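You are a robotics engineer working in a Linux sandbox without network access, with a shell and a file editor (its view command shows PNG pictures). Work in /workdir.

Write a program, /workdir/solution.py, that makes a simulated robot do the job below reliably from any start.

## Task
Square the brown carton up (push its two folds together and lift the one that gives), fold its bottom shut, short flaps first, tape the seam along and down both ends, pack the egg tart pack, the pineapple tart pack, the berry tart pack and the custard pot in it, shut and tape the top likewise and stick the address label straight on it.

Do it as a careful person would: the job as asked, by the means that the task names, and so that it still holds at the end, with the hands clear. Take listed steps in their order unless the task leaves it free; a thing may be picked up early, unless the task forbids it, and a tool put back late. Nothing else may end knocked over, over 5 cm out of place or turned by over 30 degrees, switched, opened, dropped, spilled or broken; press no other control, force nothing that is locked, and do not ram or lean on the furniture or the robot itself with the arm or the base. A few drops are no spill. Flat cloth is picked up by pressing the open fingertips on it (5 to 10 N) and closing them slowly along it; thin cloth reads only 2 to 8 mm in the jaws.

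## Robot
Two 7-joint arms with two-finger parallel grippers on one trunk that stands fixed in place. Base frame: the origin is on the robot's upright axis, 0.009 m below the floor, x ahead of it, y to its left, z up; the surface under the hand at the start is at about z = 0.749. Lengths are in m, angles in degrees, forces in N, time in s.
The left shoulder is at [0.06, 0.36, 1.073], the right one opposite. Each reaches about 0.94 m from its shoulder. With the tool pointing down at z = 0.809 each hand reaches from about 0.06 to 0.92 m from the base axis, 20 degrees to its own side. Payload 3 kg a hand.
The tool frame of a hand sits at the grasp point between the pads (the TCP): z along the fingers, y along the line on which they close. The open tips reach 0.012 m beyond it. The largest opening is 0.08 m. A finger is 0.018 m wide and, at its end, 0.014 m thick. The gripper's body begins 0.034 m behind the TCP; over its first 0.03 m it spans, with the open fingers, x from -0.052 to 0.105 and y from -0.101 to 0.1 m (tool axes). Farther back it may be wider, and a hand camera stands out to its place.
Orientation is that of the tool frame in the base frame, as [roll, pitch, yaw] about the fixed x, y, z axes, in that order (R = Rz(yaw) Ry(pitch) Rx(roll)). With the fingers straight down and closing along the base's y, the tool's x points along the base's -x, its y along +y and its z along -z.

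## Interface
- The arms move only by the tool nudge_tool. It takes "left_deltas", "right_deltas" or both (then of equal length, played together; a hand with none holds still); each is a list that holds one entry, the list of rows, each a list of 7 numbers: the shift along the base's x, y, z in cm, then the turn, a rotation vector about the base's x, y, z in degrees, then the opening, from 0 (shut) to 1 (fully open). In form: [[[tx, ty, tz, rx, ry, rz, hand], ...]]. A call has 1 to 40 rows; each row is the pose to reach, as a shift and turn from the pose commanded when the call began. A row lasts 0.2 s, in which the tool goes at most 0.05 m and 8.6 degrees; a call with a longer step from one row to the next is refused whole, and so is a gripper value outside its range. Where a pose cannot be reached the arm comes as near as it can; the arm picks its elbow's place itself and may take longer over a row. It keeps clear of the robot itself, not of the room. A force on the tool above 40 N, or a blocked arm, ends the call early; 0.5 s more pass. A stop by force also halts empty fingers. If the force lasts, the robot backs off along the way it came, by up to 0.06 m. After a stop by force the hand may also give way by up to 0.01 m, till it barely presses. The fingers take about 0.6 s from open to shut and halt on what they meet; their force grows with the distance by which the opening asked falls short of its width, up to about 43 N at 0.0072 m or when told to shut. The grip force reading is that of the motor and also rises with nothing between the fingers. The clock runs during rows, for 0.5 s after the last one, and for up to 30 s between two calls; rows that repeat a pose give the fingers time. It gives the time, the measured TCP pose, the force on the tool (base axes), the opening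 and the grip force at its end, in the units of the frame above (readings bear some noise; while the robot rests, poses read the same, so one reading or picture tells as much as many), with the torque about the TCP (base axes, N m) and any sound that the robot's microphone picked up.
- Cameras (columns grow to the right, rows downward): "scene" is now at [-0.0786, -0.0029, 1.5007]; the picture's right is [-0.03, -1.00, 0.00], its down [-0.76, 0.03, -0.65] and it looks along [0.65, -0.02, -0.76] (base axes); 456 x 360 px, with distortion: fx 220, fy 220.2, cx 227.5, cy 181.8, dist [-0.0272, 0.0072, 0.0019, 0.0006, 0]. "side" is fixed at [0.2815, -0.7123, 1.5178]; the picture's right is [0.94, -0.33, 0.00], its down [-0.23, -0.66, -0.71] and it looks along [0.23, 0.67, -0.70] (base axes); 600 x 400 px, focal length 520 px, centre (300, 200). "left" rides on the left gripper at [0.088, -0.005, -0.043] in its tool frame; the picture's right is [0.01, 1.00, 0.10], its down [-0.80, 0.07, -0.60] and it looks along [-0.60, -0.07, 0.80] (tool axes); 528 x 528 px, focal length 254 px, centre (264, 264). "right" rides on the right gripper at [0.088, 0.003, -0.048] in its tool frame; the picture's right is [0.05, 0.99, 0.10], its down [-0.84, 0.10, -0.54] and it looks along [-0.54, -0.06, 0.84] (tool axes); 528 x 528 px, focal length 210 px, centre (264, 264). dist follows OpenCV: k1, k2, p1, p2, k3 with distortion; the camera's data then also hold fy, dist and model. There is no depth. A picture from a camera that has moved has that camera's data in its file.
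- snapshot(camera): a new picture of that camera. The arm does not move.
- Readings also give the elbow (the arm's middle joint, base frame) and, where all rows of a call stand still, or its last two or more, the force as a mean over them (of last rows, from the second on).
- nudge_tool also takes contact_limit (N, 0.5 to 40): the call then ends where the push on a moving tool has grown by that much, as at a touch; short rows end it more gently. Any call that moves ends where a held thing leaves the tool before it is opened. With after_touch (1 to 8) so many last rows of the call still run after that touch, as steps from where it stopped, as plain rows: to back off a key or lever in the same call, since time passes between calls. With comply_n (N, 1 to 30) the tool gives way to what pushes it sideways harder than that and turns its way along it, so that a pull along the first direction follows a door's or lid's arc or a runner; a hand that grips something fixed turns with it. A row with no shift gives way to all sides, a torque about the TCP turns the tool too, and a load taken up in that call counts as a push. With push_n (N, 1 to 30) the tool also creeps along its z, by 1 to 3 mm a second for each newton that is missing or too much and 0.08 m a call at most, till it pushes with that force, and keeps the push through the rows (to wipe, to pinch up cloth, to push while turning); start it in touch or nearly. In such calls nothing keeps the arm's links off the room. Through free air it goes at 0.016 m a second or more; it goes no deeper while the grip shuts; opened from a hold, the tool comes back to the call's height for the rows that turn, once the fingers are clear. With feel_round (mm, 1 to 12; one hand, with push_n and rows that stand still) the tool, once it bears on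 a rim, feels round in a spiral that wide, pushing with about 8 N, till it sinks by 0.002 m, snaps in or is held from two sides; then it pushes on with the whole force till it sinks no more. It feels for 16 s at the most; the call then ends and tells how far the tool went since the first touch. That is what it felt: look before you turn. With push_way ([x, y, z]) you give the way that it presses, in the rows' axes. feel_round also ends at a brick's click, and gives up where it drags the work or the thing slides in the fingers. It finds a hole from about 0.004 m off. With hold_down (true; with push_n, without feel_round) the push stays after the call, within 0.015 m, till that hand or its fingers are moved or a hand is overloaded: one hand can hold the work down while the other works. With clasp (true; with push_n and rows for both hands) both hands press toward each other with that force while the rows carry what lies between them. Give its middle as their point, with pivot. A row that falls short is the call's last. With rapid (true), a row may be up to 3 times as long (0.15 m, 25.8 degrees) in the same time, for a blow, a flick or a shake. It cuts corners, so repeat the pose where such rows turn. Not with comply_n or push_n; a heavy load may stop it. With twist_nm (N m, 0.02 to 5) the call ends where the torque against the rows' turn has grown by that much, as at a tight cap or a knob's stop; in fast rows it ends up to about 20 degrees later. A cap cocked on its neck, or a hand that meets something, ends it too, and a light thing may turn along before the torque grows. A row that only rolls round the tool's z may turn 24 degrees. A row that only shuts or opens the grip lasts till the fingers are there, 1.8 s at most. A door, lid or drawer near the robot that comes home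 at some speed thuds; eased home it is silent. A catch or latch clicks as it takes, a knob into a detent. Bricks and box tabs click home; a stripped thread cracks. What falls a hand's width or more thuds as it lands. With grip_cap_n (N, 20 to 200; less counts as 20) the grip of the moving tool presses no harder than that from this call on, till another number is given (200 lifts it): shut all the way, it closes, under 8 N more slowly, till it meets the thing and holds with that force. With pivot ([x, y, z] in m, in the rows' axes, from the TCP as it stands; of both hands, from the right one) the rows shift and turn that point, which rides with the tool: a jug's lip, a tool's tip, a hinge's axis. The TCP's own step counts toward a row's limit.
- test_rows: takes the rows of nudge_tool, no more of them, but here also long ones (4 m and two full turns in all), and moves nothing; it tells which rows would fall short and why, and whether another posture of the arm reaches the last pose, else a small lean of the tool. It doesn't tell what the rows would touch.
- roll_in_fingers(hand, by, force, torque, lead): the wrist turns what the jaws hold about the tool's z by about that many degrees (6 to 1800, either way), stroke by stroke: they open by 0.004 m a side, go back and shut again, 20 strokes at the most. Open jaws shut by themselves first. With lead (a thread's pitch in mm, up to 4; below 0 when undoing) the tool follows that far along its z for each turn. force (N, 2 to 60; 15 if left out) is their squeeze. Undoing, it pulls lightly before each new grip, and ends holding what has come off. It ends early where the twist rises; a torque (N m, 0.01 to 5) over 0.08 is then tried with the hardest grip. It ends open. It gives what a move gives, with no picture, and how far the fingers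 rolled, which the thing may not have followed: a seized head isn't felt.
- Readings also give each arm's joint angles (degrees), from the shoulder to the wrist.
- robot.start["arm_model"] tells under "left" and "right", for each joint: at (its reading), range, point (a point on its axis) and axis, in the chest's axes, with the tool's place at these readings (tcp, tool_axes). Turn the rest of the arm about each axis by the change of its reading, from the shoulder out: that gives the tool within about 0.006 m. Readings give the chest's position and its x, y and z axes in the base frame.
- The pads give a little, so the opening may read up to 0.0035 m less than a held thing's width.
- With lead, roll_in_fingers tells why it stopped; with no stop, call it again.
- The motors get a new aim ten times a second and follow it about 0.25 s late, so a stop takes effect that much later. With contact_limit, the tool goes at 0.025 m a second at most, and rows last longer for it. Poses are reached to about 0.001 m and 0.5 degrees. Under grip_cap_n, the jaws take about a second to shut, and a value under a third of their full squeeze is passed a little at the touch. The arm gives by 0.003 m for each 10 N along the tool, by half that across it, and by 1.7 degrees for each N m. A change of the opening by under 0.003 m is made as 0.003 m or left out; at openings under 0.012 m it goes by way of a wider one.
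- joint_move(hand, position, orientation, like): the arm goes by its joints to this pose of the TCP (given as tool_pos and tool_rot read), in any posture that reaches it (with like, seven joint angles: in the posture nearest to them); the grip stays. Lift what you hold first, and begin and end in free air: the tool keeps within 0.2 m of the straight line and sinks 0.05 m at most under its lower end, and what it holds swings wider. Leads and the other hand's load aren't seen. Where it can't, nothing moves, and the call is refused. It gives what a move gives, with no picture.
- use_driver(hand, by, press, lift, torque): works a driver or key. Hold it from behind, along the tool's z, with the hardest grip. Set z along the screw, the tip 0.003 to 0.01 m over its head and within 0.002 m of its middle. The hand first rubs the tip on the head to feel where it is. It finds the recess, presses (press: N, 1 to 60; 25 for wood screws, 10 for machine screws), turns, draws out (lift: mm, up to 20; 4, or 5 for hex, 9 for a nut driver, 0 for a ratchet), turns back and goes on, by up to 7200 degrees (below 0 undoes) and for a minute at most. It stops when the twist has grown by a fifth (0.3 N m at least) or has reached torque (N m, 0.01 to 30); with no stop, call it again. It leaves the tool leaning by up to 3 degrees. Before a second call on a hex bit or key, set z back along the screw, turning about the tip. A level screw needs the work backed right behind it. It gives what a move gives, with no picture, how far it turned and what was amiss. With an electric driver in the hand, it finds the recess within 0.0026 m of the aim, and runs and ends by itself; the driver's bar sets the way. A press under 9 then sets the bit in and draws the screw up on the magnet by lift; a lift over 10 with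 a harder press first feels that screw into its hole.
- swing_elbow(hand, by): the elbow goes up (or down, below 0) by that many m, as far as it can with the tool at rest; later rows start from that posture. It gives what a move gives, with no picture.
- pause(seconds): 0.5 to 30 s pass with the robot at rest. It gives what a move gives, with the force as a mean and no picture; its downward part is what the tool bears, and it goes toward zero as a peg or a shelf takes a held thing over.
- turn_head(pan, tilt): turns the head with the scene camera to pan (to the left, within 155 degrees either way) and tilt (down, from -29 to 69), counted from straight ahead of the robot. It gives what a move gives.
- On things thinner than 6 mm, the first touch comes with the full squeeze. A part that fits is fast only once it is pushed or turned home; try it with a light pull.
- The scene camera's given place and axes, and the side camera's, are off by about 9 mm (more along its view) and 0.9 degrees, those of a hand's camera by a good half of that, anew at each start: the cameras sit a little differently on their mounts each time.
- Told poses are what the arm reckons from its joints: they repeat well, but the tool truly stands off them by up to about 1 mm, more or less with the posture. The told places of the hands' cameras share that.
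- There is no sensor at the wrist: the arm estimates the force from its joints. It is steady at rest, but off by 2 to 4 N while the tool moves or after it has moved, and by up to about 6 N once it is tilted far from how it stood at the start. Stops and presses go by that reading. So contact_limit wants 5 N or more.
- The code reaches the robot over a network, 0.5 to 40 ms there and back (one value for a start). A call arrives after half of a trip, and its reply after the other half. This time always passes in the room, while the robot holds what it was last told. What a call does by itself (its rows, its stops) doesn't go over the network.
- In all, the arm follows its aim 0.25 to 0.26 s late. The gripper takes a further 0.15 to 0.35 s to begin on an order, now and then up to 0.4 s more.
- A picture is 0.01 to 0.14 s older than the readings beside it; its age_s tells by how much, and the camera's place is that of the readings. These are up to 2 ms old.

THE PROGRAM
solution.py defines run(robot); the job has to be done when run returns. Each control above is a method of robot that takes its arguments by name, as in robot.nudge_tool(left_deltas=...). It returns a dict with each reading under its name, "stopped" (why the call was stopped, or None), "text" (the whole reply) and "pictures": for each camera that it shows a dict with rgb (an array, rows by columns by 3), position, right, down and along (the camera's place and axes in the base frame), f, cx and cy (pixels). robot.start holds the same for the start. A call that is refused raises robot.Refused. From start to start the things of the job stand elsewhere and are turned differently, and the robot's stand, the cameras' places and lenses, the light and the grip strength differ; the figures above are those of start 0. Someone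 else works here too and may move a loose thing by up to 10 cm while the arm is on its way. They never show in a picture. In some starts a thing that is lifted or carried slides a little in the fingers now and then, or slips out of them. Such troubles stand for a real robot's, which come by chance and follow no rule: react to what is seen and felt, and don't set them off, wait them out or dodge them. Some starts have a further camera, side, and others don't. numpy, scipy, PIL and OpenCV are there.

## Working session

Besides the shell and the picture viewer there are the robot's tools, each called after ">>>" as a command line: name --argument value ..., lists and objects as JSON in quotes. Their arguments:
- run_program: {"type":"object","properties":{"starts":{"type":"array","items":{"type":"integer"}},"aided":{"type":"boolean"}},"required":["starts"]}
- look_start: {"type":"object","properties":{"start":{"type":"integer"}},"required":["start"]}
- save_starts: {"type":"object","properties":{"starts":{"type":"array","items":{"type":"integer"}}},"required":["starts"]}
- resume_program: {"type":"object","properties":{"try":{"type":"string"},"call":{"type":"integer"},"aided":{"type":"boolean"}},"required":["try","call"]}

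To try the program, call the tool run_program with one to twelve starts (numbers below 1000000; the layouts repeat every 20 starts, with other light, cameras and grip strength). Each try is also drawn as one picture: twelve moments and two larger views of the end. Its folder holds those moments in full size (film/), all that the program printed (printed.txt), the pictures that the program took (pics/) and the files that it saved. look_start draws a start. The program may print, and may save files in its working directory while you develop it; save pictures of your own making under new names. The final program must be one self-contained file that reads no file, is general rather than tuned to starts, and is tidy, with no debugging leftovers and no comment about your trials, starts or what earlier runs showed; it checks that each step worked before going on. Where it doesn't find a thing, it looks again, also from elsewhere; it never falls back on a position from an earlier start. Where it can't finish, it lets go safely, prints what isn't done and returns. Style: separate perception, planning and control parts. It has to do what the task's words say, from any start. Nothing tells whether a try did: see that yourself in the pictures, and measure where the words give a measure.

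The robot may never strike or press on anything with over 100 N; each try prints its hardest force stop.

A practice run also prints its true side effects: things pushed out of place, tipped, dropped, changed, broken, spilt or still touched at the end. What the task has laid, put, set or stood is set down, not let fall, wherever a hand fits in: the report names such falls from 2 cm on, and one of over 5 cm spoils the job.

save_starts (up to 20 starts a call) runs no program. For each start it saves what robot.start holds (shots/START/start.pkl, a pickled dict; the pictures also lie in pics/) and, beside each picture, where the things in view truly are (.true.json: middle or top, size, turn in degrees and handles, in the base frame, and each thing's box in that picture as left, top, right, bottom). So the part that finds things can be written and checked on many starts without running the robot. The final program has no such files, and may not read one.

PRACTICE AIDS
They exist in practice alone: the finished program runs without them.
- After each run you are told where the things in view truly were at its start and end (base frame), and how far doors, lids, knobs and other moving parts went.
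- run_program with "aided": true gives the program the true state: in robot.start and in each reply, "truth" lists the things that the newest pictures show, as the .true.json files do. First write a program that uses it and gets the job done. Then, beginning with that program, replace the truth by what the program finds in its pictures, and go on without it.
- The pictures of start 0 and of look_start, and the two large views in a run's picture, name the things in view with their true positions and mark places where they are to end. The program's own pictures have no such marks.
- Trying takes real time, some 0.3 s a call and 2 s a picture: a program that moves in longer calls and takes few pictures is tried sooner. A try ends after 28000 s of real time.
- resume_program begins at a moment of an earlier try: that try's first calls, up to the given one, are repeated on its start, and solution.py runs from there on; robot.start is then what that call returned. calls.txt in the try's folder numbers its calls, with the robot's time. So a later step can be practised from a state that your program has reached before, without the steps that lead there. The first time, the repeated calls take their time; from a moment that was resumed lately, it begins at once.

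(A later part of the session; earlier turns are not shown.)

View /workdir/v/ck.png

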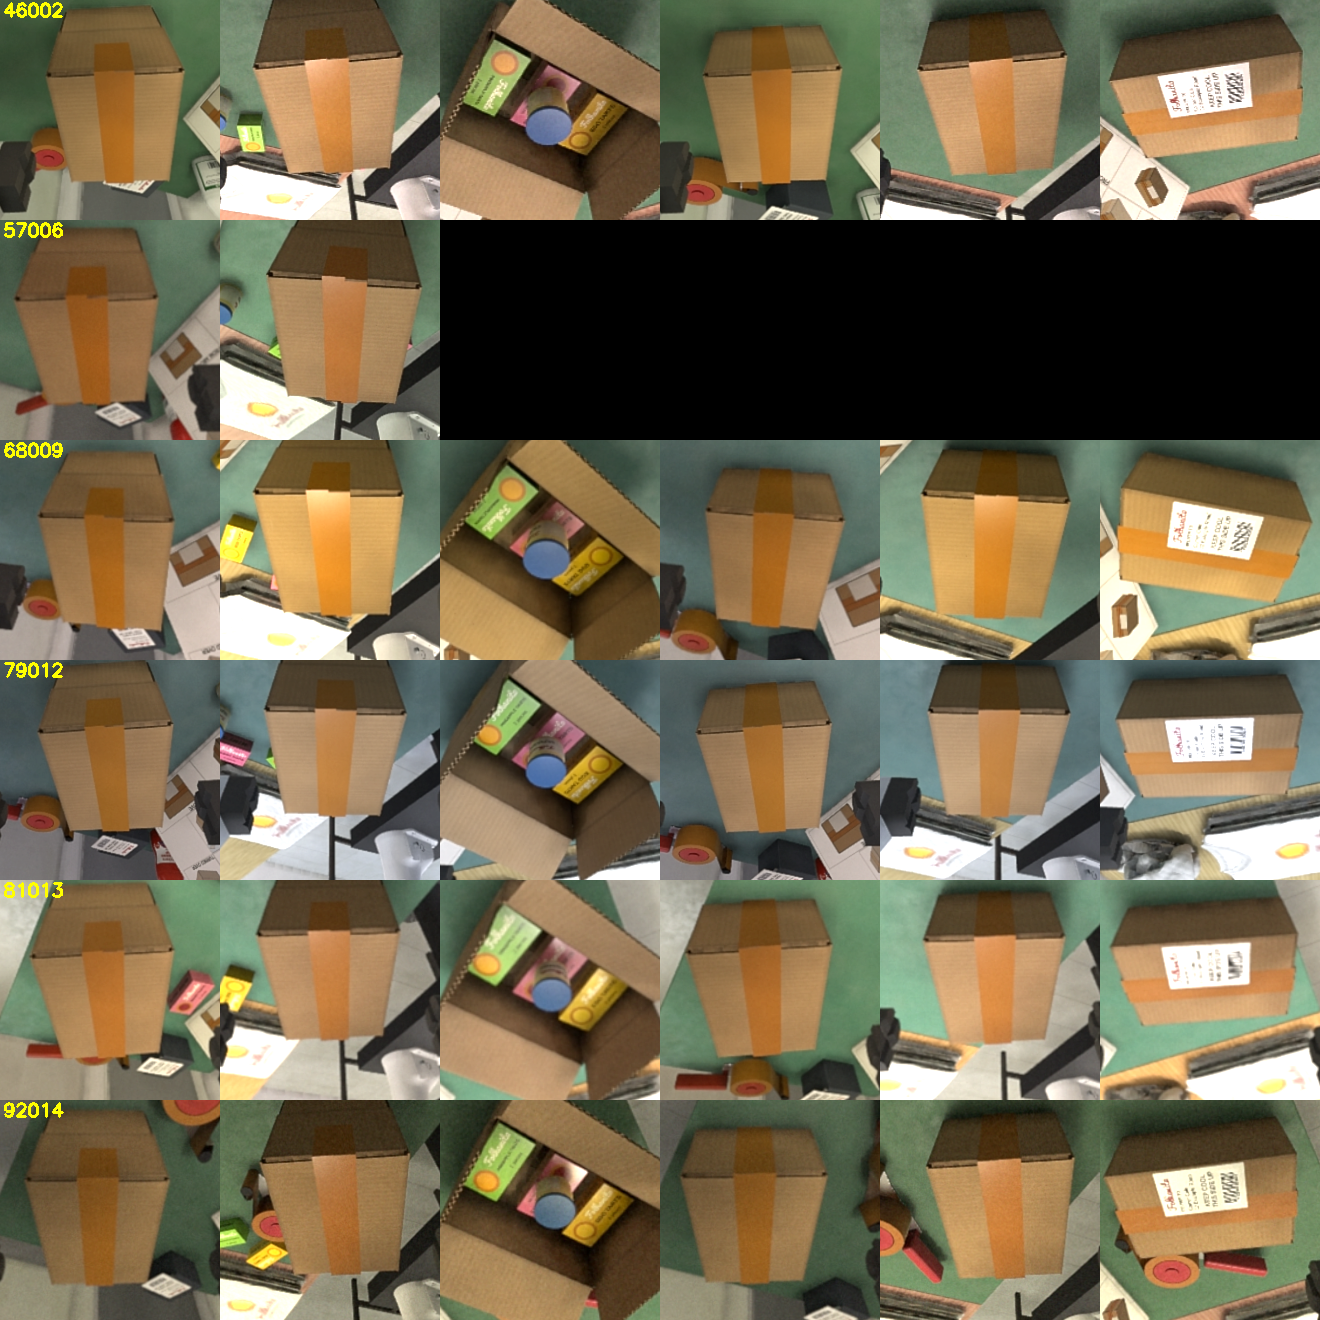

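```bash
cd /workdir && cmp solution.py bak/final_108.py && echo SAME && python3 -m py_compile solution.py && echo COMPILES && wc -l solution.py && grep -nE "open\(|np\.load|pickle|imwrite|\.save\(|truth" solution.py | head -20; grep -nE "^(import|from) " solution.py; grep -n "^def run" solution.py
```

```text
SAME
COMPILES
2350 solution.py
362:    def stands_open(self):
1143:    slope, lift = (30, 0) if carton.stands_open() else (8, 0.018 if carton["tip"] % 360 else 0.008)
2068:        slack, wanted = self.squeeze(), 4 if carton.stands_open() else 16 if self.world.packed else 11
2086:        if carton.stands_open():
2089:            if not carton.stands_open() or strain(clasping(carton, carton.but(frame)), hands_with(0.06), self.world.fixed) < 0.9:
6:import copy
7:import functools
8:import itertools
9:import math
11:import cv2
12:import numpy as np
13:from scipy import ndimage
14:from scipy.optimize import least_squares
15:from scipy.sparse.csgraph import dijkstra
16:from scipy.spatial.transform import Rotation
2341:def run(robot):
```

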